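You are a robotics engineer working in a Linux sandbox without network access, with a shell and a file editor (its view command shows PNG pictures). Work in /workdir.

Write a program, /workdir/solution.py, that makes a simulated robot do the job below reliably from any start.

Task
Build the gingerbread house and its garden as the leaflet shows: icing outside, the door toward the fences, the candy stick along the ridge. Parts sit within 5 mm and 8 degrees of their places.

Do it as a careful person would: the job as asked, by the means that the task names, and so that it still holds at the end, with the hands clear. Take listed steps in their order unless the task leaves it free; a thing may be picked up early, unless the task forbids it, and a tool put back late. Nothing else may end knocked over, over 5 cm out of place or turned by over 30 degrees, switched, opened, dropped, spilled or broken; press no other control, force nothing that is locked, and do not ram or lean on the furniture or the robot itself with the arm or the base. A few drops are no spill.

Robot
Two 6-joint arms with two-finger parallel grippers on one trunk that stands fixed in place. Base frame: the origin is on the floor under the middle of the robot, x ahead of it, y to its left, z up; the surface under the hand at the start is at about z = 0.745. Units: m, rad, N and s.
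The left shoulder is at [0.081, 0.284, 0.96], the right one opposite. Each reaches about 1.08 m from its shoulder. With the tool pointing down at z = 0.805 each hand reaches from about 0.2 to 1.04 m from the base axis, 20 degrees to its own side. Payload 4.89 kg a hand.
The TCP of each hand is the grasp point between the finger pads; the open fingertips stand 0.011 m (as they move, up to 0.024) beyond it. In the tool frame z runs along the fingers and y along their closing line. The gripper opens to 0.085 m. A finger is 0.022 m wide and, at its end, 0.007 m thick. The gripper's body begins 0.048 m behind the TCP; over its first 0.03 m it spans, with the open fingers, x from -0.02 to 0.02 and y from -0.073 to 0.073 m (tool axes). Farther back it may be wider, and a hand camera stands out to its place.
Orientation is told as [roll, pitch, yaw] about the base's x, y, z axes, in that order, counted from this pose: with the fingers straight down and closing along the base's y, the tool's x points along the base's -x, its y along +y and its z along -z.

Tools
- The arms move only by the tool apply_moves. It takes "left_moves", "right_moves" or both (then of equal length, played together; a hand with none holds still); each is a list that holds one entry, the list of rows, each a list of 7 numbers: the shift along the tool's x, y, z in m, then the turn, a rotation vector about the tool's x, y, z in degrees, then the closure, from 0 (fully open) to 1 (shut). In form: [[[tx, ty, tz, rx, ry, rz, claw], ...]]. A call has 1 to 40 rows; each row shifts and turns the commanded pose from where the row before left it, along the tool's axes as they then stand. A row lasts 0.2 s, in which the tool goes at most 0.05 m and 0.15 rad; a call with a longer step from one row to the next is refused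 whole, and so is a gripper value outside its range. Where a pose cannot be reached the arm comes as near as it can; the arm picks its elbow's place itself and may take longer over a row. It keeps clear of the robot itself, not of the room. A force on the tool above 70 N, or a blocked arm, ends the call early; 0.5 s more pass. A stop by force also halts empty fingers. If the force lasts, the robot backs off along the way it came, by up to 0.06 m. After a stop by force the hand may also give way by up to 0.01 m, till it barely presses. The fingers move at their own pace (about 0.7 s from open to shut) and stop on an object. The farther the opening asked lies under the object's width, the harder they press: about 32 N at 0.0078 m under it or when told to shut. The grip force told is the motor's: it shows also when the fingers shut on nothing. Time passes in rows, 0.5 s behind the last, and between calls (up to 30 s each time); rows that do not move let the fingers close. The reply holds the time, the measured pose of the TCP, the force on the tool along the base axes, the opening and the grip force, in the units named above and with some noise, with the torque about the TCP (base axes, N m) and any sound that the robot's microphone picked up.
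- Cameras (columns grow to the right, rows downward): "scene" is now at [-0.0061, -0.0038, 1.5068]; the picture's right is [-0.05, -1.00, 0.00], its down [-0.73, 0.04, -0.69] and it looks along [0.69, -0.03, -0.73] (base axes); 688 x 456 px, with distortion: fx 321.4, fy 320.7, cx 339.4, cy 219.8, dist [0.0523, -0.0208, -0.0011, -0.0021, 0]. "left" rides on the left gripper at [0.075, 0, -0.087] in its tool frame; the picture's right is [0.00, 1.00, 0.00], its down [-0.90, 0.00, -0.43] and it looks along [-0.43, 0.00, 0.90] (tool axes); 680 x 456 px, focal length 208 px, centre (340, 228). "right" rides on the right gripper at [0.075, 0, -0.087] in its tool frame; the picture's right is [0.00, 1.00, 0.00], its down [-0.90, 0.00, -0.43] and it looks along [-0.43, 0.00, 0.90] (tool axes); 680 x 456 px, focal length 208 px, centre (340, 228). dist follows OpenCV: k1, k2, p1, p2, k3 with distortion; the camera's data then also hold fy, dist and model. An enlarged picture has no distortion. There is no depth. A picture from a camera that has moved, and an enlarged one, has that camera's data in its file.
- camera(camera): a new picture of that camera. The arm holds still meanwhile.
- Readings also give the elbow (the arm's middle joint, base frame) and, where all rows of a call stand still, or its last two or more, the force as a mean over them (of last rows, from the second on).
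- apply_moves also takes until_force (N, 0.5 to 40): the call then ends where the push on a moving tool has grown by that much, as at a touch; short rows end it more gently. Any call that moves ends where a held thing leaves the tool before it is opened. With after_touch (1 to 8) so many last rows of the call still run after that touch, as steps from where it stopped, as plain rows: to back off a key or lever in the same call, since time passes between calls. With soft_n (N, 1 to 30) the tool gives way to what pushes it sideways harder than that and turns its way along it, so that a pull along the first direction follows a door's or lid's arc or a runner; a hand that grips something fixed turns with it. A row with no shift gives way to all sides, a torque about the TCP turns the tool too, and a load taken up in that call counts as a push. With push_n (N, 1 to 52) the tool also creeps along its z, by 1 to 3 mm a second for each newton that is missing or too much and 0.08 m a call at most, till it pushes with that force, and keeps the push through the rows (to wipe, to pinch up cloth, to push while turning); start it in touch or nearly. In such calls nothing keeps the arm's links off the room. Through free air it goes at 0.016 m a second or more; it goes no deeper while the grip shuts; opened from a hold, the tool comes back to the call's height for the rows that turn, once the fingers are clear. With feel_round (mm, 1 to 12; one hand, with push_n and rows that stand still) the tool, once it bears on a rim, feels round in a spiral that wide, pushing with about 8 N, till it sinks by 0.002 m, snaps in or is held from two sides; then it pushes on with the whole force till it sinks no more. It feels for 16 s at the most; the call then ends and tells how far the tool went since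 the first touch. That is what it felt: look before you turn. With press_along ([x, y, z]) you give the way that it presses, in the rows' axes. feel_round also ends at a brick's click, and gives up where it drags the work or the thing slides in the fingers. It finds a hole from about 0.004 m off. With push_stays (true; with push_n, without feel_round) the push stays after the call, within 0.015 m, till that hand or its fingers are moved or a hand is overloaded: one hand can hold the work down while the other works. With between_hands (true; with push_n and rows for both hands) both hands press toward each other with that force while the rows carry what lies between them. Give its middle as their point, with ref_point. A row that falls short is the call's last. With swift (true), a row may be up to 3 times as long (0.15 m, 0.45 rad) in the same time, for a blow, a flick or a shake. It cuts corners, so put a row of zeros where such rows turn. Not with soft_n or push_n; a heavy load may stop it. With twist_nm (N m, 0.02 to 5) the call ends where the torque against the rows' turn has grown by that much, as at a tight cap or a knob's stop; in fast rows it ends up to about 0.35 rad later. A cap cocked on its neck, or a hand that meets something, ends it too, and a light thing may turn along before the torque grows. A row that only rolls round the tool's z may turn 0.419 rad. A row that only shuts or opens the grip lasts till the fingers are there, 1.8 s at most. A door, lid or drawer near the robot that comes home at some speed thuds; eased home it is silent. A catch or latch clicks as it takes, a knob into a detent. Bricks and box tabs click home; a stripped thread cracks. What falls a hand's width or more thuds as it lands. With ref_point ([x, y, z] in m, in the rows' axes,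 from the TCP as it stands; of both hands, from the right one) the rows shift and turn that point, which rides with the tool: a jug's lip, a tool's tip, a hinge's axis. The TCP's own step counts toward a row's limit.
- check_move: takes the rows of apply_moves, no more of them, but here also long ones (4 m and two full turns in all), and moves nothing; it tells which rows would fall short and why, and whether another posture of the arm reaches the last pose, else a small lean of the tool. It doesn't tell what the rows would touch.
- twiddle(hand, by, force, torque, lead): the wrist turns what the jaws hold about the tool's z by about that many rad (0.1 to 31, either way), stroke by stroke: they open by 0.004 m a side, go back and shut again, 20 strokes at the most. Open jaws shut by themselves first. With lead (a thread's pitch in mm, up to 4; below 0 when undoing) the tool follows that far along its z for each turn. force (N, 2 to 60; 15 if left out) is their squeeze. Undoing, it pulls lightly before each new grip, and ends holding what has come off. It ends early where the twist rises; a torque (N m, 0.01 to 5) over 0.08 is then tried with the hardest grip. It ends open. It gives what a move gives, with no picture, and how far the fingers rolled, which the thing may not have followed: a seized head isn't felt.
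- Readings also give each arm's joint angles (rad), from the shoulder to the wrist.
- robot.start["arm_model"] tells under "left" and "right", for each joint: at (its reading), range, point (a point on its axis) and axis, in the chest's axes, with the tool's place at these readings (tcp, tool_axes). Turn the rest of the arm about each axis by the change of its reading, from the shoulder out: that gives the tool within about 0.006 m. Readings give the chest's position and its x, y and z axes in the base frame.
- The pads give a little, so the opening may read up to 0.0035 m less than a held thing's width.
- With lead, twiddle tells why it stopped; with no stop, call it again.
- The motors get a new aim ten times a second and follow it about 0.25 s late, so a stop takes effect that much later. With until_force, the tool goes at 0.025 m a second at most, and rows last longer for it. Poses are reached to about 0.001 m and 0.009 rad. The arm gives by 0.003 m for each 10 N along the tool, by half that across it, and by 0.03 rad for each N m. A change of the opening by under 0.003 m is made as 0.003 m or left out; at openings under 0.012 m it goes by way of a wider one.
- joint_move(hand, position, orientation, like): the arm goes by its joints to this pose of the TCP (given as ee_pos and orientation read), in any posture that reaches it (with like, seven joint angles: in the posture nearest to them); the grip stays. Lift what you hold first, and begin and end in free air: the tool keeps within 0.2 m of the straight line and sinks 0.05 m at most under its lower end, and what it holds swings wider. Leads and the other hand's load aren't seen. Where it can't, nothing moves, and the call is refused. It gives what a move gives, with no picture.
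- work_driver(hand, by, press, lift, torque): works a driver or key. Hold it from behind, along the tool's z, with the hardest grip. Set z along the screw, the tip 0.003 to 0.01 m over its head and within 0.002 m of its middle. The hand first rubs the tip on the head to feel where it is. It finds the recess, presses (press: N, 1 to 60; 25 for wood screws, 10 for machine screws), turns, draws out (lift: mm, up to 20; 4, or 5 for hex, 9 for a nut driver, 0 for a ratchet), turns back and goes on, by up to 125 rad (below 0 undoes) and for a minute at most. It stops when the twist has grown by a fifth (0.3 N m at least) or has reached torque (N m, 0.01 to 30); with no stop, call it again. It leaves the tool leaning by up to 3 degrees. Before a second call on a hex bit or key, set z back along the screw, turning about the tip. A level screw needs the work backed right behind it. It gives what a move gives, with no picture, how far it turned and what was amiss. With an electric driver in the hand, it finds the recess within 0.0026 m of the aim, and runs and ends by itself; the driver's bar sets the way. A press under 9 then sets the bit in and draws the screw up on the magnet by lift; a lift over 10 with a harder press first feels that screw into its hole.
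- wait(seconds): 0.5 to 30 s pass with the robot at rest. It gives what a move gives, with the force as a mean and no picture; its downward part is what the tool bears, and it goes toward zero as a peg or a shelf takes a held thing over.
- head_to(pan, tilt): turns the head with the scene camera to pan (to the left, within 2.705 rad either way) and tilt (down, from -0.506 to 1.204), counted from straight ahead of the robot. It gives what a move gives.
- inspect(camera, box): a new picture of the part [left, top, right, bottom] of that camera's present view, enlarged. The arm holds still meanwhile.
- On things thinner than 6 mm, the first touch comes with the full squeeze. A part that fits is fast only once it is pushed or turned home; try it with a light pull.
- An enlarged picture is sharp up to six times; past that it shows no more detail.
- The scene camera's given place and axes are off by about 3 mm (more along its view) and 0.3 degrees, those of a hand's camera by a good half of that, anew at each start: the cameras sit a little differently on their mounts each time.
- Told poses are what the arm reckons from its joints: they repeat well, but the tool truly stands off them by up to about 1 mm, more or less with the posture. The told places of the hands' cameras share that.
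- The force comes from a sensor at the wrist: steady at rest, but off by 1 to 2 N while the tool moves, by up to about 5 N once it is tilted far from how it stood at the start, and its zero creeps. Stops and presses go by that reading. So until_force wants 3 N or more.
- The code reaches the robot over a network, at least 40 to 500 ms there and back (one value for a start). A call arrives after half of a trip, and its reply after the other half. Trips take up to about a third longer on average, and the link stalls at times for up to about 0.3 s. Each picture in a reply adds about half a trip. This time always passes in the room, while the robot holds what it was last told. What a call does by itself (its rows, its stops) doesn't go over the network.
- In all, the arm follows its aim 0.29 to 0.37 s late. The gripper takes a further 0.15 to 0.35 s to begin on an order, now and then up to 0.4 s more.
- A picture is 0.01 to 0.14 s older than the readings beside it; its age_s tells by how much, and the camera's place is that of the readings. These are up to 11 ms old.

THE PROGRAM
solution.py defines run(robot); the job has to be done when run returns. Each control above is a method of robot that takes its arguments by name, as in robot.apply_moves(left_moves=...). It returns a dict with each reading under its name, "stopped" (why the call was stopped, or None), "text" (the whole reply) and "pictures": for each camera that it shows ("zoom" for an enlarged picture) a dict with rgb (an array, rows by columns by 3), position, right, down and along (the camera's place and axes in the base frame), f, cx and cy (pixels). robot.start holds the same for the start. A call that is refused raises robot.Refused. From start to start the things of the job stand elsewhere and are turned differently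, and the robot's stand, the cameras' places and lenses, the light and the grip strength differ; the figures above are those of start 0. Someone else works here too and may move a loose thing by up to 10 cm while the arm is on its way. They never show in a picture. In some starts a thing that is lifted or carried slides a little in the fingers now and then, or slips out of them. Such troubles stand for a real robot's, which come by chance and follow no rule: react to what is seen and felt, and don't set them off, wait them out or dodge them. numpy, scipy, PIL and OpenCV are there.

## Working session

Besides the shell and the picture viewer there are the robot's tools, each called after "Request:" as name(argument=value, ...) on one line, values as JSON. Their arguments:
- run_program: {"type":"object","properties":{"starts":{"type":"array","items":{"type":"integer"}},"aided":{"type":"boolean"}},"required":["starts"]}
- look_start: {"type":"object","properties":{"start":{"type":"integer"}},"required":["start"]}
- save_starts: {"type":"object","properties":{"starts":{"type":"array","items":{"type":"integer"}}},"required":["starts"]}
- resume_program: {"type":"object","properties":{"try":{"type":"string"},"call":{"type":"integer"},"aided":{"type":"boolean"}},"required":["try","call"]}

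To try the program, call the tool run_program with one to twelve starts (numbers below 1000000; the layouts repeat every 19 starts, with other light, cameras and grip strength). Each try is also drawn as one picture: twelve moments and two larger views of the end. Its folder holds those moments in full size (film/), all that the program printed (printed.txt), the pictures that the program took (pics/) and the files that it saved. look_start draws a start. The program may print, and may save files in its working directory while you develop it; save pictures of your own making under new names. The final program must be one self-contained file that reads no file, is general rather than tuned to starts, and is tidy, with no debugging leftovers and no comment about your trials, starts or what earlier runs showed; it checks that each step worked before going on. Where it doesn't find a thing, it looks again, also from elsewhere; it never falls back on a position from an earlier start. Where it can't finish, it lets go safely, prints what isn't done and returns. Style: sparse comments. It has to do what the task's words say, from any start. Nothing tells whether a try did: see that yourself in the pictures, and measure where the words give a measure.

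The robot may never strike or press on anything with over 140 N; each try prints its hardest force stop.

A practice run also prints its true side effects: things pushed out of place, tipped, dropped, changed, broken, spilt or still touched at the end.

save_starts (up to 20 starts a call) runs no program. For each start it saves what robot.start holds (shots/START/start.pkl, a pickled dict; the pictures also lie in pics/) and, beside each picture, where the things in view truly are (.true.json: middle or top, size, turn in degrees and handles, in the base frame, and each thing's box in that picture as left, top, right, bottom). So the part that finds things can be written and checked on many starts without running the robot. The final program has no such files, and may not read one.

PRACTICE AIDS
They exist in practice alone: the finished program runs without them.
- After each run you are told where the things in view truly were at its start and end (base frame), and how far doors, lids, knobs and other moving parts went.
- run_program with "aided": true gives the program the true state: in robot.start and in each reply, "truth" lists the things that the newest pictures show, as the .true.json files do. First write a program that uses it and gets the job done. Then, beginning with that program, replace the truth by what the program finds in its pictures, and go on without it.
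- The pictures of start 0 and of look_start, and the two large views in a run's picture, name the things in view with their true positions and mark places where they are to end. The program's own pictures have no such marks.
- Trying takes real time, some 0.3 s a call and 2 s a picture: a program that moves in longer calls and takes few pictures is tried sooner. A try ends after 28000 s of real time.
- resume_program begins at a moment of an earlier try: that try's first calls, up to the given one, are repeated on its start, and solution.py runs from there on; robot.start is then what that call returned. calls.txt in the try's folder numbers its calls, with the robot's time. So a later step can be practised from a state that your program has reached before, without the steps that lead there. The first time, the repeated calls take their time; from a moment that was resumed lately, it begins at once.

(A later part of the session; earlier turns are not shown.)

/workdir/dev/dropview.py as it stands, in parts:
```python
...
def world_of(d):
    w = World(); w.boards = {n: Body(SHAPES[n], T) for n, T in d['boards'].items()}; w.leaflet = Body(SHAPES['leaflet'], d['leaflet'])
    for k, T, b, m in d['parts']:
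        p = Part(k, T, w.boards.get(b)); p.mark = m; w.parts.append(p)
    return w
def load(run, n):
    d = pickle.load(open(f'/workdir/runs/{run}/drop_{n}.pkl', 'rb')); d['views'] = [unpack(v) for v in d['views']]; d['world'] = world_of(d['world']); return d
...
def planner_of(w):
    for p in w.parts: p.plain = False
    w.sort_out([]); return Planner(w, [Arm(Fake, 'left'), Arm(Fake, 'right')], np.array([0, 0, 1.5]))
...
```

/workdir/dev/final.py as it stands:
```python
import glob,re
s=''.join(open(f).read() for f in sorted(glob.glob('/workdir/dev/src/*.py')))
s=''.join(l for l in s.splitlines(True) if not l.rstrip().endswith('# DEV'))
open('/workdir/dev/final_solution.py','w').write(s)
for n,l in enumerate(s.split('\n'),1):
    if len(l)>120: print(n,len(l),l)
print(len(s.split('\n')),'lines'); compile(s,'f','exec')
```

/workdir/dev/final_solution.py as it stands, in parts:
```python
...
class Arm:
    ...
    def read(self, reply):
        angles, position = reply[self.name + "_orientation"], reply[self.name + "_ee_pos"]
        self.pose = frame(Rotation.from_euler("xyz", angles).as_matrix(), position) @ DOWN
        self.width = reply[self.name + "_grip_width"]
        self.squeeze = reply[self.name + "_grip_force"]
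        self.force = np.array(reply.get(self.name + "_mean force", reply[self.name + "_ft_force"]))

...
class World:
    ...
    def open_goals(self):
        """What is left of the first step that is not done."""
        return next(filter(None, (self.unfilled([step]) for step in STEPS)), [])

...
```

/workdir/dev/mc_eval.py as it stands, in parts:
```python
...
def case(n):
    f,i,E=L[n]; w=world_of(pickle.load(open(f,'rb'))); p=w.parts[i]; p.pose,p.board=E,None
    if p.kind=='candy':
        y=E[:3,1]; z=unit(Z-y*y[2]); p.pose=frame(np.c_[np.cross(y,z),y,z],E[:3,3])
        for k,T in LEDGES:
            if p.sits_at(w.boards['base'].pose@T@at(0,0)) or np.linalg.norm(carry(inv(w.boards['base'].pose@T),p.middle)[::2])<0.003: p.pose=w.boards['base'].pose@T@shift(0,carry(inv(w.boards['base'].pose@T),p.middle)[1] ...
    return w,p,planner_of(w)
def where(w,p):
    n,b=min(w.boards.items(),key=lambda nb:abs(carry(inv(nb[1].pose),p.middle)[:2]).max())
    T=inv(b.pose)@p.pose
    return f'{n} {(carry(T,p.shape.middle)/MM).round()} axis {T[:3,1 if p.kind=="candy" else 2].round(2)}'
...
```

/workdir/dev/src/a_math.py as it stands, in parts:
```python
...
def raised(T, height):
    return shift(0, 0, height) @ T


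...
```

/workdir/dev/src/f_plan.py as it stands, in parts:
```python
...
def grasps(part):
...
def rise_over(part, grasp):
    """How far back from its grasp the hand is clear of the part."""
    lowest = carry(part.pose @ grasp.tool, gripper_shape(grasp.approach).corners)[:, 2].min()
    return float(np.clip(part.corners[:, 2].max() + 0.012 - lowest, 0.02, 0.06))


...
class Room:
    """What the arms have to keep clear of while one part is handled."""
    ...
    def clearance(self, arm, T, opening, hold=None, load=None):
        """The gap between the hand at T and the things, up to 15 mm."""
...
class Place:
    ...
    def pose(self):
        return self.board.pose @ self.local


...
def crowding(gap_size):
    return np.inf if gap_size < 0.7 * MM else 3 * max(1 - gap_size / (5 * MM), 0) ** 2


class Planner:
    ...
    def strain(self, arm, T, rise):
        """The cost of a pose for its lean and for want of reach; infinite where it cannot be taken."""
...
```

```bash
cd /workdir; cat > dev/t52.py <<'EOF'
exec(open('/workdir/dev/mc_eval.py').read().split("if __name__")[0])
import re
def check(w,P,p,tag):
    room=Room(w,p); old=[]
    for g in grasps(p):
        T=p.pose@g.tool; s=min(P.strain(a,T,rise_over(p,g)) for a in P.arms)
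        if s<np.inf:
            c=g.cost+s+crowding(room.clearance(P.arms[0 if P.strain(P.arms[0],T,rise_over(p,g))==s else 1],T,g.approach))
            if c<np.inf: old.append((c,g.firm,room.clearance(P.arms[0],raised(T,0.001),g.width)>0))
    lost=[o for o in old if not o[2]]
    if lost: print(tag,p.kind,len(old),'lost',len(lost),'best',round(min(o[0] for o in old),1),'->',round(min([o[0] for o in old if o[2]],default=99),1),'firm',sum(o[1] for o in old),'->',sum(o[1] and o[2] for o in old),where(w,p),flush=True)
n=0
if sys.argv[1]=='a':
    for r in sorted(glob.glob('/workdir/runs/036_*')+glob.glob('/workdir/runs/029_*')):
        fs=sorted(glob.glob(r+'/w*.pkl'))
        for f in fs:
            w=world_of(pickle.load(open(f,'rb'))); P=planner_of(w); kinds={g[0] for g in w.open_goals()}
            if 'man' in kinds or (kinds-{'lollipop','roof'} and r[-1] not in '19'): continue
            for p in w.parts:
                if p.kind in kinds and not p.goal: check(w,P,p,f[-21:]); n+=1
        print(r,n,flush=True)
else:
    for k in range(0,len(L),3):
        w,p,P=case(k)
        if p.kind!='candy' and not p.goal: check(w,P,p,k); n+=1
    print(n)
EOF
export OMP_NUM_THREADS=1 OPENBLAS_NUM_THREADS=1; (timeout 230 python3 dev/t52.py a > /tmp/p1.txt 2>&1 & timeout 230 python3 dev/t52.py b > /tmp/p2.txt 2>&1; wait); cut -c1-150 /tmp/p1.txt /tmp/p2.txt
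```

```text
029_start111/w562.pkl fence 102 lost 2 best 0.0 -> 0.0 firm 84 -> 84 tray [ 46. -90.  19.] axis [0.   0.01 1.  ]
029_start111/w562.pkl fence 98 lost 2 best 0.0 -> 0.0 firm 82 -> 82 tray [-60. -90.  19.] axis [0.   0.01 1.  ]
029_start111/w600.pkl fence 102 lost 2 best 0.0 -> 0.0 firm 84 -> 84 tray [ 46. -90.  19.] axis [0.   0.01 1.  ]
/workdir/runs/029_start111 24
029_start112/w191.pkl roof 66 lost 2 best 0.0 -> 0.0 firm 16 -> 14 tray [27. 45. 10.] axis [-0.  0.  1.]
/workdir/runs/029_start112 31
029_start113/w426.pkl lollipop 111 lost 2 best 1.9 -> 1.9 firm 15 -> 15 rack [  47. -147.    4.] axis [ 0.8 -0.6 -0. ]
029_start113/w458.pkl lollipop 117 lost 2 best 1.8 -> 1.8 firm 17 -> 17 rack [  47. -147.    4.] axis [ 0.8 -0.6 -0. ]
/workdir/runs/029_start113 37
029_start114/w476.pkl lollipop 64 lost 1 best 3.4 -> 3.4 firm 2 -> 2 rack [ 57. -43.  15.] axis [ 0.58 -0.77 -0.27]
/workdir/runs/029_start114 46
/workdir/runs/029_start115 54
029_start116/w178.pkl roof 47 lost 6 best 0.0 -> 0.0 firm 15 -> 15 tray [27. 43. 10.] axis [0.   0.01 1.  ]
029_start116/w178.pkl roof 35 lost 1 best 0.0 -> 0.0 firm 15 -> 15 tray [-78.  44.  10.] axis [-0.  0.  1.]
029_start116/w205.pkl roof 47 lost 6 best 0.0 -> 0.0 firm 15 -> 15 tray [28. 45. 10.] axis [0.   0.01 1.  ]
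029_start116/w244.pkl roof 52 lost 25 best 0.1 -> 0.1 firm 16 -> 14 tray [166. -39.   9.] axis [0.16 0.01 0.99]
029_start116/w251.pkl roof 52 lost 18 best 0.1 -> 0.1 firm 16 -> 16 tray [166. -39.   9.] axis [0.16 0.01 0.99]
/workdir/runs/029_start116 65
/workdir/runs/029_start117 72
029_start118/w168.pkl roof 64 lost 2 best 0.0 -> 0.0 firm 16 -> 16 tray [27. 46. 10.] axis [-0. -0.  1.]
/workdir/runs/029_start118 81
036_start119/w182.pkl roof 63 lost 2 best 0.0 -> 0.0 firm 13 -> 13 tray [27. 45. 10.] axis [-0.01  0.    1.  ]
036_start119/w211.pkl roof 53 lost 2 best 0.0 -> 0.0 firm 13 -> 13 tray [27. 45. 10.] axis [-0.01  0.    1.  ]
036_start119/w507.pkl fence 92 lost 2 best 0.0 -> 0.0 firm 74 -> 74 tray [-60. -90.  19.] axis [0.   0.01 1.  ]
036_start119/w507.pkl fence 102 lost 2 best 0.0 -> 0.0 firm 84 -> 84 tray [ 46. -90.  19.] axis [0.   0.01 1.  ]
036_start119/w537.pkl fence 104 lost 2 best 0.0 -> 0.0 firm 84 -> 84 tray [ 46. -90.  19.] axis [0.   0.01 1.  ]
/workdir/runs/036_start119 103
/workdir/runs/036_start120 112
036_start121/w099.pkl side 97 lost 2 best 0.0 -> 0.0 firm 84 -> 84 rack [-50. -95.  27.] axis [-0.   -0.01  1.  ]
036_start121/w239.pkl roof 66 lost 2 best 0.0 -> 0.0 firm 16 -> 14 tray [27. 45. 10.] axis [-0.01  0.    1.  ]
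036_start121/w537.pkl fence 102 lost 2 best 0.0 -> 0.0 firm 84 -> 84 tray [-60. -90.  19.] axis [0. 0. 1.]
/workdir/runs/036_start121 133
036_start122/w402.pkl lollipop 42 lost 2 best 3.7 -> 3.7 firm 0 -> 0 rack [132.   6.  12.] axis [-0.99  0.14 -0.05]
036_start122/w431.pkl lollipop 42 lost 2 best 3.7 -> 3.9 firm 0 -> 0 rack [133.   6.  11.] axis [-0.99  0.14 -0.05]
/workdir/runs/036_start122 141
036_start123/w201.pkl roof 51 lost 2 best 0.0 -> 0.0 firm 15 -> 13 tray [27. 44. 11.] axis [-0.01 -0.    1.  ]
/workdir/runs/036_start123 148
/workdir/runs/036_start124 157
036_start125/w173.pkl roof 47 lost 8 best 0.0 -> 0.0 firm 15 -> 13 tray [27. 46. 10.] axis [-0.01 -0.    1.  ]
036_start125/w200.pkl roof 47 lost 8 best 0.0 -> 0.0 firm 15 -> 13 tray [27. 45. 10.] axis [-0.01 -0.    1.  ]
/workdir/runs/036_start125 164
036_start135/w172.pkl roof 35 lost 1 best 0.0 -> 0.0 firm 15 -> 15 tray [-78.  45.  10.] axis [0. 0. 1.]
036_start135/w172.pkl roof 47 lost 6 best 0.0 -> 0.0 firm 15 -> 15 tray [27. 45. 10.] axis [-0.01 -0.    1.  ]
036_start135/w199.pkl roof 47 lost 6 best 0.0 -> 0.0 firm 15 -> 15 tray [27. 45. 10.] axis [-0.01 -0.    1.  ]
/workdir/runs/036_start135 171
42 roof 16 lost 2 best 1.4 -> 1.4 firm 12 -> 12 base [94.  6. 42.] axis [ 0.64 -0.11  0.76]
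72 roof 44 lost 4 best 0.0 -> 0.0 firm 12 -> 12 base [113. -25.  21.] axis [-0.  0.  1.]
120 lollipop 58 lost 2 best 3.0 -> 3.0 firm 0 -> 0 rack [110.  -5.  12.] axis [ 0.42  0.91 -0.06]
168 roof 21 lost 6 best 1.0 -> 1.0 firm 14 -> 14 base [90. 15. 42.] axis [0.57 0.12 0.81]
285 lollipop 207 lost 4 best 0.0 -> 0.0 firm 20 -> 16 base [  84. -154.    4.] axis [-0.54 -0.84  0.  ]
393 lollipop 56 lost 2 best 3.4 -> 3.4 firm 0 -> 0 rack [103. -75.  12.] axis [-0.79  0.61 -0.06]
405 roof 28 lost 13 best 0.0 -> 0.0 firm 15 -> 15 tray [-118.   58.   13.] axis [ 0.07 -0.    1.  ]
426 lollipop 62 lost 2 best 4.0 -> 4.0 firm 0 -> 0 rack [96. 17. 12.] axis [-0.94 -0.35 -0.05]
462 lollipop 24 lost 1 best 4.8 -> 4.8 firm 0 -> 0 base [ 57. 130.   5.] axis [ 0.89 -0.46 -0.  ]
465 lollipop 160 lost 1 best 0.0 -> 0.0 firm 0 -> 0 base [ 155. -146.    5.] axis [-0.62  0.78  0.  ]
510 roof 74 lost 4 best 0.0 -> 0.0 firm 16 -> 16 tray [-88.  10.  12.] axis [ 0.04 -0.    1.  ]
528 lollipop 33 lost 2 best 6.0 -> 6.1 firm 0 -> 0 rack [145.  47.   3.] axis [-0.24  0.96  0.15]
114
```

```bash
cd /workdir; python3 dev/final.py; python3 /tmp/unused.py | grep -v "undefined?\|\[\]$"; cp dev/final_solution.py solution.py; python3 -c "import solution; print('ok')"; diff dev/sol_037_final.py solution.py; grep -n "DEV\|note(\|pickle\|show(\|open(" solution.py
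```

```text
2099 lines
unused globals ['run', '_']
ok
5c5
< from itertools import chain, cycle
---
> from itertools import chain, cycle, product
1283a1284,1303
> def candy_grasps():
>     ways = [(y, 0, 0, 3) for y in range(-32, 33, 2)]
>     ways += [(y, tilt, roll, 3 + abs(tilt) / 15 - abs(roll) / 15) for y in (0, -10, 10, -25, 25, -40, 40)
>              for tilt in (0, -15, 15, -30, 30) for roll in (0, -25, 25)]
>     ways += [(y, 0, roll, 1.6) for y in range(-44, 45, 4) for roll in (0, -11, 11)]
>     return [Grasp(turn(Y, roll * DEG) @ at(0, y, 0, 90), (12, approach, 9, 20), tilt, flip, depth,
>                   abs(y) / 5 + (abs(tilt) + abs(roll) + 24 - approach) / 10 + 4 * (depth == 1.6))
>             for y, tilt, roll, depth in ways for approach in (24, 18) for flip in FLIPS]
> 
> 
> def pushers(part, heading):
>     """The shut fingers behind a part that they are to push along a heading."""
>     corners = carry(turn(Z, -heading), part.corners)
>     rear = corners[corners[:, 0] < corners[:, 0].min() + 0.004].mean(0)
>     behind = inv(part.pose) @ turn(Z, heading) @ shift(corners[:, 0].min() - 0.016, *rear[1:])
>     return [Grasp(behind @ at(0, y, 0, yaw), (3, 3, 0, 3), tilt, flip, depth, abs(y) / 3 + 3 - depth, False)
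>             for y in (0, -3, 3, -6, 6) for flip in FLIPS for depth in (2.5, 0.5)
>             for yaw, tilt in ((0, 0), (0, -25), (0, 25), (0, -45), (90, 0), (90, -20), (90, 20))]
> 
> 
1288,1293c1308
<         ways = [(y, 0, 0) for y in range(-32, 33, 2)]
<         ways += [(y, tilt, roll) for y in (0, -10, 10, -25, 25, -40, 40)
<                  for tilt in (0, -15, 15, -30, 30) for roll in (0, -25, 25)]
<         return [Grasp(turn(Y, roll * DEG) @ at(0, y, 0, 90), (12, approach, 9, 20), tilt, flip,
<                       3 + abs(tilt) / 15 - abs(roll) / 15, abs(y) / 5 + (abs(tilt) + abs(roll) + 24 - approach) / 10)
<                 for y, tilt, roll in ways for approach in (24, 18) for flip in FLIPS]
---
>         return candy_grasps()
1352a1368,1376
>     def glides(self, part, way):
>         """Whether a part can be pushed so far without meeting anything or falling off what it lies on."""
>         own, ground = self.points_of([part]), self.world.ground
>         swept = own + np.linspace(0, 1, 13)[:, None, None] * way
>         sunk = (ground(swept) - swept[..., 2] > 0.002).sum(1)
>         near = KDTree(swept.reshape(-1, 3)).query(self.points, distance_upper_bound=1.2 * MM)[0] < 1
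>         start, end = ground(part.middle + np.array([0 * way, way]))
>         return sunk.max() <= sunk[0] + 0.02 * len(own) and not near.any() and end > start - 0.007
> 
1468a1493,1496
> class Push(Plan):
>     """The part is pushed to the place."""
> 
> 
1509c1537
<     def takes(self, room, part, firm):
---
>     def takes(self, room, part, options):
1512c1540
<         for grasp in grasps(part) if self.bold or not room.covers(part) else ():
---
>         for grasp in options if self.bold or not room.covers(part) else ():
1514c1542
<             for arm in self.arms if grasp.firm or not firm else ():
---
>             for arm in self.arms:
1517,1518c1545,1548
<                     found.append((arm, grasp, cost + crowding(room.clearance(arm, T, grasp.approach))))
<         return [take for take in found if take[2] < np.inf]
---
>                     cost += crowding(room.clearance(arm, T, grasp.approach))
>                 if cost < np.inf and room.clearance(arm, raised(T, 0.001), grasp.width) > 0:
>                     found.append((arm, grasp, cost))
>         return found
1546c1576,1577
<         takes = takes or self.takes(room, part, moves == 1 and all(place.final for place in places))
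---
>         last = moves == 1 and all(place.final for place in places)
>         takes = takes or self.takes(room, part, [grasp for grasp in grasps(part) if grasp.firm or not last])
1596c1627
<             takes = self.takes(room, other, False)
---
>             takes = self.takes(room, other, grasps(other))
1608a1640,1666
>     def stroke(self, room, part, takes, way):
>         """The cheapest of the takes that has a free way for pushing the part so far."""
>         base, end = self.world.boards["base"], shift(way) @ part.pose
>         for arm, grasp, cost in sorted(takes, key=lambda take: take[2]):
>             ends = part.pose @ grasp.tool, end @ grasp.tool
>             if (room.free(arm, line(*ends, 0.01)[::-1], grasp.width)
>                     and all(room.reaches(arm, T, grasp.width, 0.03) for T in ends)):
>                 return Push(arm, part, grasp, Place(base, inv(base.pose) @ end, False), cost)
>         return None
> 
>     def push(self, part):
>         """A short push that brings a hemmed-in part to where it can be taken."""
>         room = Room(self.world, part)
>         if part.board or part.corners[:, 2].min() > FLOOR + 0.015 or self.takes(room, part, grasps(part)):
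>             return None
>         x, y = part.pose[:2, 1 if part.kind == "candy" else 2]
>         headings = np.add.outer([np.arctan2(y, x), *(yaw_of(board.pose) for board in self.world.boards.values())],
>                                 np.arange(4) * np.pi / 2).ravel()
>         behind = lru_cache(lambda heading: self.takes(room, part, pushers(part, heading)))
>         for distance, heading in product((0.025, 0.05, 0.08, 0.12), headings):
>             way = turn(Z, heading)[:3, 0] * distance
>             plan = room.glides(part, way) and self.stroke(room, part, behind(heading), way)
>             pushed = Part(part.kind, shift(way) @ part.pose)
>             if plan and len(self.takes(room, pushed, grasps(pushed))) > 3:
>                 return plan
>         return None
> 
1615a1674
>                 or first(self.push(part) for part in chain(*due) if part.kind == "candy")
1618c1677,1678
<         return plan or self.onward([part for part in chain(*due) if Room(world, part).covers(part)], goals)
---
>         return (plan or self.onward([part for part in chain(*due) if Room(world, part).covers(part)], goals)
>                 or first(self.push(part) for part in chain(*due, world.strays())))
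1805c1865,1866
<     def fetch(self, plan):
---
>     def approach(self, plan):
>         """Brings the fingers down at a part; tells whether something was in their way."""
1819c1880,1896
<         blocked = stopped and (arm.pose - T)[:3, 3] @ up > (0.002 if grasp.firm else 0.0013)
---
>         return stopped and (arm.pose - T)[:3, 3] @ up > (0.002 if grasp.firm else 0.0013)
> 
>     def push(self, plan):
>         """Pushes a part along; where it has got to is then looked for anew."""
>         arm, part, way = plan.arm, plan.part, (plan.place.pose - plan.part.pose)[:3, 3]
>         blocked = self.approach(plan)
>         if not blocked:
>             blocked = arm.go(shift(way + unit(way) * 0.005) @ arm.pose, 0.003, until_force=4)
>             arm.go(shift(unit(way) * -0.004) @ arm.pose, 0.002)
>         arm.rise(rise_over(part, plan.grasp), 0.008, way_out(arm.pose))
>         self.world.forget(part)
>         if blocked:
>             raise Mishap("the fingers met something")
> 
>     def fetch(self, plan):
>         arm, part, grasp = plan.arm, plan.part, plan.grasp
>         blocked = self.approach(plan)
1825c1902
<             arm.rise(rise, 0.008, up)
---
>             arm.rise(rise_over(part, grasp), 0.008, way_out(arm.pose))
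1974c2051,2052
<         for step, pose in [(self.fetch, plan.part.pose), (self.put, plan.place.pose)][bool(plan.arm.load):]:
---
>         steps = [(self.fetch, plan.part.pose), (self.put, plan.place.pose)][bool(plan.arm.load):]
>         for step, pose in [(self.push, plan.part.pose)] if isinstance(plan, Push) else steps:
```

Request:
run_program(starts=[156,138,139,140,141,142,143,144,145,146,152,153])

```text
start 156: the program ran to its end; ended at 1011 s after 565 calls; force stops 0; side effects: none; picture: runs/039_start156/film.png
truly, at the start (base frame, m): slotted house base middle [0.591, -0.052, 0.753], turned 89.0 degrees; door gable middle [0.688, 0.314, 0.802], turned -88.0 degrees; window gable middle [0.753, 0.316, 0.802], turned -88.0 degrees; gingerbread side middle [0.623, 0.312, 0.778], turned -88.0 degrees; gingerbread side middle [0.558, 0.31, 0.778], turned -88.0 degrees; gingerbread tree middle [0.758, 0.181, 0.79], turned -88.0 degrees; gingerbread tree middle [0.693, 0.179, 0.79], turned -88.0 degrees; red lollipop middle [0.58, 0.195, 0.763], turned 39.0 degrees; red lollipop middle [0.604, 0.112, 0.756], turned 95.0 degrees; gingerbread man middle [0.628, 0.177, 0.784], turned -88.0 degrees; gingerbread fence middle [0.56, -0.295, 0.769], turned -88.0 degrees; gingerbread fence middle [0.563, -0.4, 0.769], turned -88.0 degrees; gingerbread roof middle [0.695, -0.274, 0.761], turned -88.0 degrees; gingerbread roof middle [0.697, -0.378, 0.761], turned -88.0 degrees; candy stick middle [0.699, -0.454, 0.765], turned -88.0 degrees; gable board middle [0.655, 0.263, 0.753], turned -88.0 degrees
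truly, at the end (base frame, m): slotted house base middle [0.591, -0.052, 0.753], turned 89.0 degrees; door gable middle [0.604, -0.052, 0.8], turned 89.0 degrees; window gable middle [0.508, -0.05, 0.8], turned -91.0 degrees; gingerbread side middle [0.555, -0.092, 0.776], turned -1.0 degrees; gingerbread side middle [0.557, -0.009, 0.776], turned 178.0 degrees; gingerbread tree middle [0.558, 0.045, 0.788], turned 89.0 degrees; gingerbread tree middle [0.554, -0.147, 0.788], turned 89.0 degrees; red lollipop middle [0.638, -0.158, 0.778], turned -69.0 degrees; red lollipop middle [0.644, 0.052, 0.778], turned 148.0 degrees; gingerbread man middle [0.642, -0.012, 0.782], turned 89.0 degrees; gingerbread fence middle [0.679, 0.007, 0.767], turned 89.0 degrees; gingerbread fence middle [0.677, -0.116, 0.767], turned 89.0 degrees; gingerbread roof middle [0.557, -0.017, 0.833], turned -91.0 degrees; gingerbread roof middle [0.554, -0.086, 0.833], turned 89.0 degrees; candy stick middle [0.557, -0.051, 0.858], turned 89.0 degrees; roof board middle [0.652, -0.353, 0.755], turned -88.0 degrees

start 138: the program ran to its end; ended at 910 s after 543 calls; force stops 0; side effects: none; picture: runs/039_start138/film.png
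truly, at the start (base frame, m): slotted house base middle [0.623, 0.012, 0.753], turned 177.0 degrees; door gable middle [0.706, 0.41, 0.802], turned -87.0 degrees; window gable middle [0.771, 0.413, 0.802], turned -87.0 degrees; gingerbread side middle [0.641, 0.407, 0.778], turned -87.0 degrees; gingerbread side middle [0.576, 0.404, 0.778], turned -87.0 degrees; gingerbread tree middle [0.777, 0.278, 0.79], turned -87.0 degrees; gingerbread tree middle [0.712, 0.275, 0.79], turned -87.0 degrees; red lollipop middle [0.674, 0.173, 0.756], turned -154.0 degrees; red lollipop middle [0.515, 0.209, 0.756], turned 85.0 degrees; gingerbread man middle [0.647, 0.272, 0.784], turned -87.0 degrees; gingerbread fence middle [0.573, -0.213, 0.769], turned -83.0 degrees; gingerbread fence middle [0.585, -0.317, 0.769], turned -83.0 degrees; gingerbread roof middle [0.705, -0.18, 0.761], turned -83.0 degrees; gingerbread roof middle [0.717, -0.284, 0.761], turned -83.0 degrees; candy stick middle [0.725, -0.359, 0.765], turned -83.0 degrees; gable board middle [0.673, 0.358, 0.753], turned -87.0 degrees
truly, at the end (base frame, m): slotted house base middle [0.623, 0.012, 0.753], turned 177.0 degrees; door gable middle [0.624, 0.024, 0.8], turned 176.0 degrees; window gable middle [0.618, -0.071, 0.8], turned -3.0 degrees; gingerbread side middle [0.579, -0.02, 0.776], turned -93.0 degrees; gingerbread side middle [0.662, -0.026, 0.776], turned 87.0 degrees; gingerbread tree middle [0.716, -0.029, 0.788], turned 177.0 degrees; gingerbread tree middle [0.525, -0.017, 0.788], turned 177.0 degrees; red lollipop middle [0.521, 0.07, 0.778], turned 124.0 degrees; red lollipop middle [0.731, 0.056, 0.778], turned -139.0 degrees; gingerbread man middle [0.584, 0.064, 0.782], turned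 177.0 degrees; gingerbread fence middle [0.69, 0.095, 0.767], turned 177.0 degrees; gingerbread fence middle [0.567, 0.103, 0.767], turned 177.0 degrees; gingerbread roof middle [0.586, -0.022, 0.832], turned -3.0 degrees; gingerbread roof middle [0.655, -0.027, 0.832], turned 177.0 degrees; candy stick middle [0.62, -0.022, 0.858], turned 177.0 degrees; gable board middle [0.673, 0.358, 0.753], turned -87.0 degrees

start 139: the program ran to its end; ended at 1072 s after 617 calls; force stops 0; side effects: none; picture: runs/039_start139/film.png
truly, at the start (base frame, m): slotted house base middle [0.753, -0.065, 0.753], turned -92.0 degrees; door gable middle [0.705, 0.316, 0.802], turned -87.0 degrees; window gable middle [0.77, 0.319, 0.802], turned -87.0 degrees; gingerbread side middle [0.64, 0.313, 0.778], turned -87.0 degrees; gingerbread side middle [0.575, 0.31, 0.778], turned -87.0 degrees; gingerbread tree middle [0.777, 0.184, 0.79], turned -87.0 degrees; gingerbread tree middle [0.712, 0.181, 0.79], turned -87.0 degrees; red lollipop middle [0.57, 0.183, 0.764], turned -126.0 degrees; red lollipop middle [0.687, 0.157, 0.762], turned -148.0 degrees; gingerbread man middle [0.647, 0.178, 0.784], turned -87.0 degrees; gingerbread fence middle [0.544, -0.301, 0.769], turned -86.0 degrees; gingerbread fence middle [0.551, -0.405, 0.769], turned -86.0 degrees; gingerbread roof middle [0.661, -0.289, 0.761], turned -87.0 degrees; gingerbread roof middle [0.685, -0.378, 0.761], turned -86.0 degrees; candy stick middle [0.69, -0.454, 0.765], turned -86.0 degrees; gable board middle [0.673, 0.264, 0.753], turned -87.0 degrees
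truly, at the end (base frame, m): slotted house base middle [0.753, -0.065, 0.753], turned -92.0 degrees; door gable middle [0.741, -0.065, 0.8], turned -91.0 degrees; window gable middle [0.836, -0.068, 0.8], turned 88.0 degrees; gingerbread side middle [0.788, -0.108, 0.776], turned -2.0 degrees; gingerbread side middle [0.789, -0.025, 0.776], turned 179.0 degrees; gingerbread tree middle [0.791, 0.03, 0.788], turned -91.0 degrees; gingerbread tree middle [0.786, -0.162, 0.788], turned -92.0 degrees; red lollipop middle [0.7, -0.168, 0.778], turned 144.0 degrees; red lollipop middle [0.706, 0.041, 0.778], turned 4.0 degrees; gingerbread man middle [0.702, -0.105, 0.782], turned -92.0 degrees; gingerbread fence middle [0.665, -0.125, 0.767], turned -92.0 degrees; gingerbread fence middle [0.668, 0.0, 0.767], turned -92.0 degrees; gingerbread roof middle [0.789, -0.1, 0.833], turned -92.0 degrees; gingerbread roof middle [0.791, -0.032, 0.833], turned -92.0 degrees; candy stick middle [0.788, -0.066, 0.858], turned -92.0 degrees; roof board middle [0.638, -0.354, 0.755], turned -86.0 degrees

start 140: the program ran to its end; ended at 1116 s after 539 calls; force stops 0; side effects: none; picture: runs/039_start140/film.png
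truly, at the start (base frame, m): slotted house base middle [0.744, -0.119, 0.753], turned -90.0 degrees; door gable middle [0.742, 0.239, 0.802], turned -94.0 degrees; window gable middle [0.807, 0.233, 0.802], turned -94.0 degrees; gingerbread side middle [0.677, 0.244, 0.778], turned -94.0 degrees; gingerbread side middle [0.612, 0.249, 0.778], turned -94.0 degrees; gingerbread tree middle [0.796, 0.099, 0.79], turned -94.0 degrees; gingerbread tree middle [0.731, 0.104, 0.79], turned -94.0 degrees; red lollipop middle [0.605, 0.159, 0.78], turned -94.0 degrees; red lollipop middle [0.629, 0.112, 0.762], turned 4.0 degrees; gingerbread man middle [0.666, 0.109, 0.784], turned -94.0 degrees; gingerbread fence middle [0.588, -0.34, 0.769], turned -91.0 degrees; gingerbread fence middle [0.587, -0.445, 0.769], turned -91.0 degrees; gingerbread roof middle [0.723, -0.324, 0.761], turned -91.0 degrees; gingerbread roof middle [0.722, -0.429, 0.761], turned -91.0 degrees; candy stick middle [0.721, -0.505, 0.765], turned -91.0 degrees; gable board middle [0.703, 0.191, 0.753], turned -94.0 degrees
truly, at the end (base frame, m): slotted house base middle [0.744, -0.119, 0.753], turned -90.0 degrees; door gable middle [0.731, -0.118, 0.8], turned -90.0 degrees; window gable middle [0.827, -0.118, 0.8], turned 90.0 degrees; gingerbread side middle [0.779, -0.077, 0.776], turned -180.0 degrees; gingerbread side middle [0.78, -0.16, 0.776], turned 0.0 degrees; gingerbread tree middle [0.778, -0.023, 0.788], turned -90.0 degrees; gingerbread tree middle [0.779, -0.214, 0.788], turned -90.0 degrees; red lollipop middle [0.694, -0.014, 0.778], turned -165.0 degrees; red lollipop middle [0.695, -0.222, 0.777], turned 65.0 degrees; gingerbread man middle [0.694, -0.161, 0.782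], turned -90.0 degrees; gingerbread fence middle [0.657, -0.18, 0.767], turned -90.0 degrees; gingerbread fence middle [0.656, -0.057, 0.767], turned -90.0 degrees; gingerbread roof middle [0.781, -0.152, 0.833], turned -90.0 degrees; gingerbread roof middle [0.78, -0.084, 0.833], turned -90.0 degrees; candy stick middle [0.778, -0.118, 0.858], turned -90.0 degrees; roof board middle [0.677, -0.401, 0.755], turned -91.0 degrees

start 141: the program ran to its end; ended at 1032 s after 537 calls; force stops 0; side effects: none; picture: runs/039_start141/film.png
truly, at the start (base frame, m): slotted house base middle [0.646, -0.031, 0.753], turned 4.0 degrees; door gable middle [0.685, 0.295, 0.802], turned -90.0 degrees; window gable middle [0.75, 0.295, 0.802], turned -90.0 degrees; gingerbread side middle [0.62, 0.295, 0.778], turned -90.0 degrees; gingerbread side middle [0.555, 0.295, 0.778], turned -90.0 degrees; gingerbread tree middle [0.75, 0.16, 0.79], turned -90.0 degrees; gingerbread tree middle [0.685, 0.16, 0.79], turned -90.0 degrees; red lollipop middle [0.656, 0.113, 0.762], turned 172.0 degrees; red lollipop middle [0.5, 0.103, 0.756], turned -140.0 degrees; gingerbread man middle [0.62, 0.16, 0.784], turned -90.0 degrees; gingerbread fence middle [0.561, -0.26, 0.769], turned -90.0 degrees; gingerbread fence middle [0.56, -0.365, 0.769], turned -90.0 degrees; gingerbread roof middle [0.696, -0.242, 0.761], turned -90.0 degrees; gingerbread roof middle [0.695, -0.347, 0.761], turned -90.0 degrees; candy stick middle [0.695, -0.423, 0.765], turned -90.0 degrees; roof board middle [0.65, -0.32, 0.755], turned -90.0 degrees
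truly, at the end (base frame, m): slotted house base middle [0.646, -0.031, 0.753], turned 4.0 degrees; door gable middle [0.647, -0.044, 0.8], turned 4.0 degrees; window gable middle [0.641, 0.051, 0.8], turned -176.0 degrees; gingerbread side middle [0.685, 0.007, 0.776], turned 94.0 degrees; gingerbread side middle [0.602, 0.0, 0.776], turned -86.0 degrees; gingerbread tree middle [0.739, 0.01, 0.788], turned 4.0 degrees; gingerbread tree middle [0.548, -0.003, 0.788], turned 4.0 degrees; red lollipop middle [0.544, -0.09, 0.777], turned 53.0 degrees; red lollipop middle [0.754, -0.073, 0.778], turned 107.0 degrees; gingerbread man middle [0.692, -0.078, 0.782], turned 4.0 degrees; gingerbread fence middle [0.715, -0.114, 0.767], turned 4.0 degrees; gingerbread fence middle [0.591, -0.122, 0.767], turned 4.0 degrees; gingerbread roof middle [0.61, 0.003, 0.833], turned 4.0 degrees; gingerbread roof middle [0.678, 0.007, 0.833], turned -176.0 degrees; candy stick middle [0.644, 0.004, 0.858], turned 4.0 degrees; roof board middle [0.65, -0.32, 0.755], turned -90.0 degrees

start 142: the program ran to its end; ended at 1068 s after 558 calls; force stops 0; side effects: none; picture: runs/039_start142/film.png
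truly, at the start (base frame, m): slotted house base middle [0.756, -0.078, 0.753], turned 179.0 degrees; door gable middle [0.735, 0.245, 0.802], turned -90.0 degrees; window gable middle [0.8, 0.245, 0.802], turned -90.0 degrees; gingerbread side middle [0.67, 0.245, 0.778], turned -90.0 degrees; gingerbread side middle [0.605, 0.245, 0.778], turned -90.0 degrees; gingerbread tree middle [0.8, 0.11, 0.79], turned -90.0 degrees; gingerbread tree middle [0.735, 0.11, 0.79], turned -90.0 degrees; red lollipop middle [0.621, 0.142, 0.763], turned 115.0 degrees; red lollipop middle [0.575, 0.077, 0.762], turned 158.0 degrees; gingerbread man middle [0.67, 0.11, 0.784], turned -90.0 degrees; gingerbread fence middle [0.622, -0.313, 0.769], turned -90.0 degrees; gingerbread fence middle [0.622, -0.418, 0.769], turned -90.0 degrees; gingerbread roof middle [0.757, -0.295, 0.761], turned -90.0 degrees; gingerbread roof middle [0.757, -0.4, 0.761], turned -90.0 degrees; candy stick middle [0.756, -0.476, 0.765], turned -90.0 degrees; gable board middle [0.7, 0.195, 0.753], turned -90.0 degrees
truly, at the end (base frame, m): slotted house base middle [0.756, -0.078, 0.753], turned 179.0 degrees; door gable middle [0.756, -0.066, 0.8], turned 178.0 degrees; window gable middle [0.754, -0.161, 0.8], turned -2.0 degrees; gingerbread side middle [0.796, -0.114, 0.776], turned 88.0 degrees; gingerbread side middle [0.713, -0.112, 0.776], turned -91.0 degrees; gingerbread tree middle [0.85, -0.116, 0.788], turned 179.0 degrees; gingerbread tree middle [0.659, -0.111, 0.788], turned 178.0 degrees; red lollipop middle [0.652, -0.026, 0.778], turned 84.0 degrees; red lollipop middle [0.862, -0.031, 0.778], turned -28.0 degrees; gingerbread man middle [0.714, -0.028, 0.782], turned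 179.0 degrees; gingerbread fence middle [0.696, 0.01, 0.767], turned 178.0 degrees; gingerbread fence middle [0.82, 0.007, 0.767], turned 178.0 degrees; gingerbread roof middle [0.721, -0.114, 0.833], turned -2.0 degrees; gingerbread roof middle [0.789, -0.115, 0.833], turned 178.0 degrees; candy stick middle [0.755, -0.113, 0.858], turned 178.0 degrees; roof board middle [0.712, -0.373, 0.755], turned -90.0 degrees

start 143: the program ran to its end; ended at 1246 s after 580 calls; force stops 0; side effects: none; picture: runs/039_start143/film.png
truly, at the start (base frame, m): slotted house base middle [0.683, -0.063, 0.753], turned -16.0 degrees; door gable middle [0.699, 0.295, 0.802], turned -88.0 degrees; window gable middle [0.764, 0.297, 0.802], turned -88.0 degrees; gingerbread side middle [0.634, 0.293, 0.778], turned -88.0 degrees; gingerbread side middle [0.569, 0.292, 0.778], turned -88.0 degrees; gingerbread tree middle [0.768, 0.162, 0.79], turned -88.0 degrees; gingerbread tree middle [0.703, 0.16, 0.79], turned -88.0 degrees; red lollipop middle [0.591, 0.148, 0.763], turned 77.0 degrees; red lollipop middle [0.671, 0.15, 0.762], turned 161.0 degrees; gingerbread man middle [0.638, 0.158, 0.784], turned -88.0 degrees; gingerbread fence middle [0.56, -0.285, 0.769], turned -90.0 degrees; gingerbread fence middle [0.56, -0.39, 0.769], turned -90.0 degrees; gingerbread roof middle [0.695, -0.267, 0.761], turned -90.0 degrees; gingerbread roof middle [0.695, -0.372, 0.761], turned -90.0 degrees; candy stick middle [0.695, -0.448, 0.765], turned -90.0 degrees; roof board middle [0.65, -0.345, 0.755], turned -90.0 degrees
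truly, at the end (base frame, m): slotted house base middle [0.683, -0.063, 0.753], turned -16.0 degrees; door gable middle [0.679, -0.075, 0.8], turned -16.0 degrees; window gable middle [0.706, 0.017, 0.8], turned 164.0 degrees; gingerbread side middle [0.653, -0.018, 0.776], turned -106.0 degrees; gingerbread side middle [0.732, -0.041, 0.776], turned 74.0 degrees; gingerbread tree middle [0.785, -0.056, 0.788], turned -16.0 degrees; gingerbread tree middle [0.6, -0.003, 0.788], turned -16.0 degrees; red lollipop middle [0.568, -0.081, 0.778], turned 164.0 degrees; red lollipop middle [0.771, -0.139, 0.778], turned -146.0 degrees; gingerbread man middle [0.71, -0.123, 0.782], turned -17.0 degrees; gingerbread fence middle [0.718, -0.164, 0.767], turned -16.0 degrees; gingerbread fence middle [0.598, -0.129, 0.767], turned -17.0 degrees; gingerbread roof middle [0.66, -0.018, 0.833], turned -16.0 degrees; gingerbread roof middle [0.726, -0.037, 0.833], turned 164.0 degrees; candy stick middle [0.692, -0.029, 0.858], turned 164.0 degrees; roof board middle [0.65, -0.345, 0.755], turned -90.0 degrees
Looking again: there is no room for the fingers.

start 144: the program ran to its end; ended at 961 s after 521 calls; force stops 0; side effects: none; picture: runs/039_start144/film.png
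truly, at the start (base frame, m): slotted house base middle [0.643, -0.058, 0.753], turned 172.0 degrees; door gable middle [0.714, 0.286, 0.802], turned -88.0 degrees; window gable middle [0.779, 0.288, 0.802], turned -88.0 degrees; gingerbread side middle [0.649, 0.284, 0.778], turned -88.0 degrees; gingerbread side middle [0.584, 0.282, 0.778], turned -88.0 degrees; gingerbread tree middle [0.783, 0.154, 0.79], turned -88.0 degrees; gingerbread tree middle [0.718, 0.151, 0.79], turned -88.0 degrees; red lollipop middle [0.569, 0.075, 0.756], turned 102.0 degrees; red lollipop middle [0.589, 0.132, 0.78], turned -88.0 degrees; gingerbread man middle [0.653, 0.149, 0.784], turned -88.0 degrees; gingerbread fence middle [0.594, -0.291, 0.769], turned -92.0 degrees; gingerbread fence middle [0.59, -0.396, 0.769], turned -92.0 degrees; gingerbread roof middle [0.729, -0.277, 0.761], turned -92.0 degrees; gingerbread roof middle [0.726, -0.382, 0.761], turned -92.0 degrees; candy stick middle [0.723, -0.458, 0.765], turned -92.0 degrees; gable board middle [0.68, 0.235, 0.753], turned -88.0 degrees
truly, at the end (base frame, m): slotted house base middle [0.643, -0.058, 0.753], turned 172.0 degrees; door gable middle [0.645, -0.046, 0.8], turned 172.0 degrees; window gable middle [0.631, -0.14, 0.8], turned -8.0 degrees; gingerbread side middle [0.679, -0.099, 0.776], turned 82.0 degrees; gingerbread side middle [0.596, -0.087, 0.776], turned -98.0 degrees; gingerbread tree middle [0.733, -0.107, 0.788], turned 172.0 degrees; gingerbread tree middle [0.543, -0.08, 0.788], turned 172.0 degrees; red lollipop middle [0.753, -0.024, 0.778], turned -96.0 degrees; red lollipop middle [0.546, 0.006, 0.778], turned 97.0 degrees; gingerbread man middle [0.608, -0.003, 0.782],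 turned 172.0 degrees; gingerbread fence middle [0.594, 0.037, 0.767], turned 172.0 degrees; gingerbread fence middle [0.717, 0.019, 0.767], turned 172.0 degrees; gingerbread roof middle [0.604, -0.09, 0.833], turned -8.0 degrees; gingerbread roof middle [0.672, -0.099, 0.833], turned 172.0 degrees; candy stick middle [0.638, -0.093, 0.858], turned 172.0 degrees; roof board middle [0.682, -0.354, 0.755], turned -92.0 degrees

start 145: the program ran to its end; ended at 987 s after 598 calls; force stops 0; side effects: none; picture: runs/039_start145/film.png
truly, at the start (base frame, m): slotted house base middle [0.725, -0.107, 0.753], turned -177.0 degrees; door gable middle [0.734, 0.257, 0.802], turned -88.0 degrees; window gable middle [0.799, 0.259, 0.802], turned -88.0 degrees; gingerbread side middle [0.669, 0.255, 0.778], turned -88.0 degrees; gingerbread side middle [0.604, 0.252, 0.778], turned -88.0 degrees; gingerbread tree middle [0.804, 0.124, 0.79], turned -88.0 degrees; gingerbread tree middle [0.739, 0.122, 0.79], turned -88.0 degrees; red lollipop middle [0.557, 0.132, 0.756], turned -173.0 degrees; red lollipop middle [0.58, 0.054, 0.756], turned -59.0 degrees; gingerbread man middle [0.674, 0.12, 0.784], turned -88.0 degrees; gingerbread fence middle [0.654, -0.317, 0.769], turned -90.0 degrees; gingerbread fence middle [0.654, -0.422, 0.769], turned -90.0 degrees; gingerbread roof middle [0.789, -0.299, 0.761], turned -90.0 degrees; gingerbread roof middle [0.789, -0.404, 0.761], turned -90.0 degrees; candy stick middle [0.789, -0.48, 0.765], turned -90.0 degrees; roof board middle [0.744, -0.377, 0.755], turned -90.0 degrees
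truly, at the end (base frame, m): slotted house base middle [0.725, -0.107, 0.753], turned -177.0 degrees; door gable middle [0.725, -0.095, 0.8], turned -177.0 degrees; window gable middle [0.73, -0.19, 0.8], turned 3.0 degrees; gingerbread side middle [0.768, -0.14, 0.776], turned 92.0 degrees; gingerbread side middle [0.685, -0.145, 0.776], turned -87.0 degrees; gingerbread tree middle [0.823, -0.137, 0.788], turned -177.0 degrees; gingerbread tree middle [0.631, -0.147, 0.788], turned -177.0 degrees; red lollipop middle [0.828, -0.052, 0.778], turned -22.0 degrees; red lollipop middle [0.618, -0.062, 0.778], turned 132.0 degrees; gingerbread man middle [0.68, -0.059, 0.782], turned -178.0 degrees; gingerbread fence middle [0.782, -0.017, 0.767], turned -177.0 degrees; gingerbread fence middle [0.659, -0.023, 0.767], turned -177.0 degrees; gingerbread roof middle [0.693, -0.145, 0.833], turned 3.0 degrees; gingerbread roof middle [0.762, -0.141, 0.833], turned -177.0 degrees; candy stick middle [0.727, -0.142, 0.858], turned 3.0 degrees; roof board middle [0.744, -0.377, 0.755], turned -90.0 degrees
Looking again: a candy slipped out of the fingers.

start 146: the program ran to its end; ended at 979 s after 546 calls; force stops 0; side effects: none; picture: runs/039_start146/film.png
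truly, at the start (base frame, m): slotted house base middle [0.716, -0.121, 0.753], turned -3.0 degrees; door gable middle [0.676, 0.258, 0.802], turned -84.0 degrees; window gable middle [0.74, 0.264, 0.802], turned -84.0 degrees; gingerbread side middle [0.611, 0.251, 0.778], turned -84.0 degrees; gingerbread side middle [0.546, 0.245, 0.778], turned -84.0 degrees; gingerbread tree middle [0.754, 0.13, 0.79], turned -84.0 degrees; gingerbread tree middle [0.689, 0.123, 0.79], turned -84.0 degrees; red lollipop middle [0.663, 0.089, 0.762], turned -141.0 degrees; red lollipop middle [0.538, 0.019, 0.756], turned 170.0 degrees; gingerbread man middle [0.624, 0.117, 0.784], turned -84.0 degrees; gingerbread fence middle [0.54, -0.346, 0.769], turned -85.0 degrees; gingerbread fence middle [0.549, -0.451, 0.769], turned -85.0 degrees; gingerbread roof middle [0.673, -0.317, 0.761], turned -85.0 degrees; gingerbread roof middle [0.682, -0.421, 0.761], turned -85.0 degrees; candy stick middle [0.688, -0.497, 0.765], turned -85.0 degrees; gable board middle [0.646, 0.204, 0.753], turned -84.0 degrees
truly, at the end (base frame, m): slotted house base middle [0.716, -0.121, 0.753], turned -3.0 degrees; door gable middle [0.715, -0.133, 0.8], turned -4.0 degrees; window gable middle [0.722, -0.038, 0.8], turned 176.0 degrees; gingerbread side middle [0.76, -0.088, 0.776], turned 86.0 degrees; gingerbread side middle [0.677, -0.084, 0.776], turned -93.0 degrees; gingerbread tree middle [0.815, -0.092, 0.788], turned -3.0 degrees; gingerbread tree middle [0.623, -0.08, 0.788], turned -3.0 degrees; red lollipop middle [0.818, -0.177, 0.778], turned -174.0 degrees; red lollipop middle [0.608, -0.164, 0.778], turned 115.0 degrees; gingerbread man middle [0.756, -0.173, 0.782],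 turned -3.0 degrees; gingerbread fence middle [0.773, -0.211, 0.767], turned -3.0 degrees; gingerbread fence middle [0.649, -0.204, 0.767], turned -3.0 degrees; gingerbread roof middle [0.684, -0.082, 0.832], turned -4.0 degrees; gingerbread roof middle [0.753, -0.085, 0.833], turned 176.0 degrees; candy stick middle [0.717, -0.086, 0.858], turned -4.0 degrees; roof board middle [0.634, -0.398, 0.755], turned -85.0 degrees

start 152: the program ran to its end; ended at 977 s after 559 calls; force stops 0; side effects: none; picture: runs/039_start152/film.png
truly, at the start (base frame, m): slotted house base middle [0.751, -0.052, 0.753], turned -98.0 degrees; door gable middle [0.745, 0.311, 0.802], turned -94.0 degrees; window gable middle [0.81, 0.306, 0.802], turned -94.0 degrees; gingerbread side middle [0.68, 0.316, 0.778], turned -94.0 degrees; gingerbread side middle [0.615, 0.321, 0.778], turned -94.0 degrees; gingerbread tree middle [0.799, 0.171, 0.79], turned -94.0 degrees; gingerbread tree middle [0.734, 0.176, 0.79], turned -94.0 degrees; red lollipop middle [0.702, 0.221, 0.762], turned 159.0 degrees; red lollipop middle [0.58, 0.143, 0.762], turned -174.0 degrees; gingerbread man middle [0.669, 0.181, 0.784], turned -94.0 degrees; gingerbread fence middle [0.574, -0.288, 0.769], turned -90.0 degrees; gingerbread fence middle [0.573, -0.393, 0.769], turned -90.0 degrees; gingerbread roof middle [0.709, -0.271, 0.761], turned -90.0 degrees; gingerbread roof middle [0.708, -0.376, 0.761], turned -90.0 degrees; candy stick middle [0.707, -0.452, 0.765], turned -90.0 degrees; gable board middle [0.706, 0.264, 0.753], turned -94.0 degrees
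truly, at the end (base frame, m): slotted house base middle [0.751, -0.052, 0.753], turned -98.0 degrees; door gable middle [0.738, -0.05, 0.8], turned -97.0 degrees; window gable middle [0.833, -0.062, 0.8], turned 83.0 degrees; gingerbread side middle [0.78, -0.098, 0.776], turned -8.0 degrees; gingerbread side middle [0.792, -0.015, 0.776], turned 172.0 degrees; gingerbread tree middle [0.798, 0.039, 0.788], turned -98.0 degrees; gingerbread tree middle [0.773, -0.152, 0.788], turned -98.0 degrees; red lollipop middle [0.686, -0.148, 0.778], turned 180.0 degrees; red lollipop middle [0.714, 0.059, 0.778], turned 118.0 degrees; gingerbread man middle [0.696, -0.087, 0.782], turned -97.0 degrees; gingerbread fence middle [0.657, -0.102, 0.767], turned -98.0 degrees; gingerbread fence middle [0.673, 0.022, 0.767], turned -97.0 degrees; gingerbread roof middle [0.783, -0.09, 0.833], turned -98.0 degrees; gingerbread roof middle [0.792, -0.022, 0.833], turned -98.0 degrees; candy stick middle [0.786, -0.056, 0.858], turned -98.0 degrees; roof board middle [0.663, -0.349, 0.755], turned -90.0 degrees

start 153: the program ran to its end; ended at 1006 s after 555 calls; force stops 0; side effects: none; picture: runs/039_start153/film.png
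truly, at the start (base frame, m): slotted house base middle [0.701, -0.058, 0.753], turned -93.0 degrees; door gable middle [0.685, 0.295, 0.802], turned -90.0 degrees; window gable middle [0.75, 0.295, 0.802], turned -90.0 degrees; gingerbread side middle [0.62, 0.295, 0.778], turned -90.0 degrees; gingerbread side middle [0.555, 0.295, 0.778], turned -90.0 degrees; gingerbread tree middle [0.75, 0.16, 0.79], turned -90.0 degrees; gingerbread tree middle [0.685, 0.16, 0.79], turned -90.0 degrees; red lollipop middle [0.53, -0.013, 0.756], turned 61.0 degrees; red lollipop middle [0.629, 0.106, 0.756], turned -83.0 degrees; gingerbread man middle [0.62, 0.16, 0.784], turned -90.0 degrees; gingerbread fence middle [0.524, -0.29, 0.769], turned -90.0 degrees; gingerbread fence middle [0.524, -0.395, 0.769], turned -90.0 degrees; gingerbread roof middle [0.659, -0.272, 0.761], turned -90.0 degrees; gingerbread roof middle [0.659, -0.377, 0.761], turned -90.0 degrees; candy stick middle [0.659, -0.453, 0.765], turned -90.0 degrees; roof board middle [0.614, -0.35, 0.755], turned -90.0 degrees
truly, at the end (base frame, m): slotted house base middle [0.701, -0.058, 0.753], turned -93.0 degrees; door gable middle [0.688, -0.057, 0.8], turned -92.0 degrees; window gable middle [0.783, -0.061, 0.8], turned 88.0 degrees; gingerbread side middle [0.733, -0.101, 0.776], turned -3.0 degrees; gingerbread side middle [0.737, -0.018, 0.776], turned 177.0 degrees; gingerbread tree middle [0.731, -0.155, 0.788], turned -93.0 degrees; gingerbread tree middle [0.74, 0.037, 0.788], turned -92.0 degrees; red lollipop middle [0.646, -0.161, 0.778], turned 158.0 degrees; red lollipop middle [0.656, 0.049, 0.778], turned 30.0 degrees; gingerbread man middle [0.649, -0.098, 0.782], turned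 -93.0 degrees; gingerbread fence middle [0.611, -0.116, 0.767], turned -93.0 degrees; gingerbread fence middle [0.617, 0.008, 0.767], turned -93.0 degrees; gingerbread roof middle [0.736, -0.093, 0.833], turned -92.0 degrees; gingerbread roof middle [0.739, -0.025, 0.833], turned -92.0 degrees; candy stick middle [0.736, -0.059, 0.858], turned -92.0 degrees; roof board middle [0.614, -0.35, 0.755], turned -90.0 degrees
```

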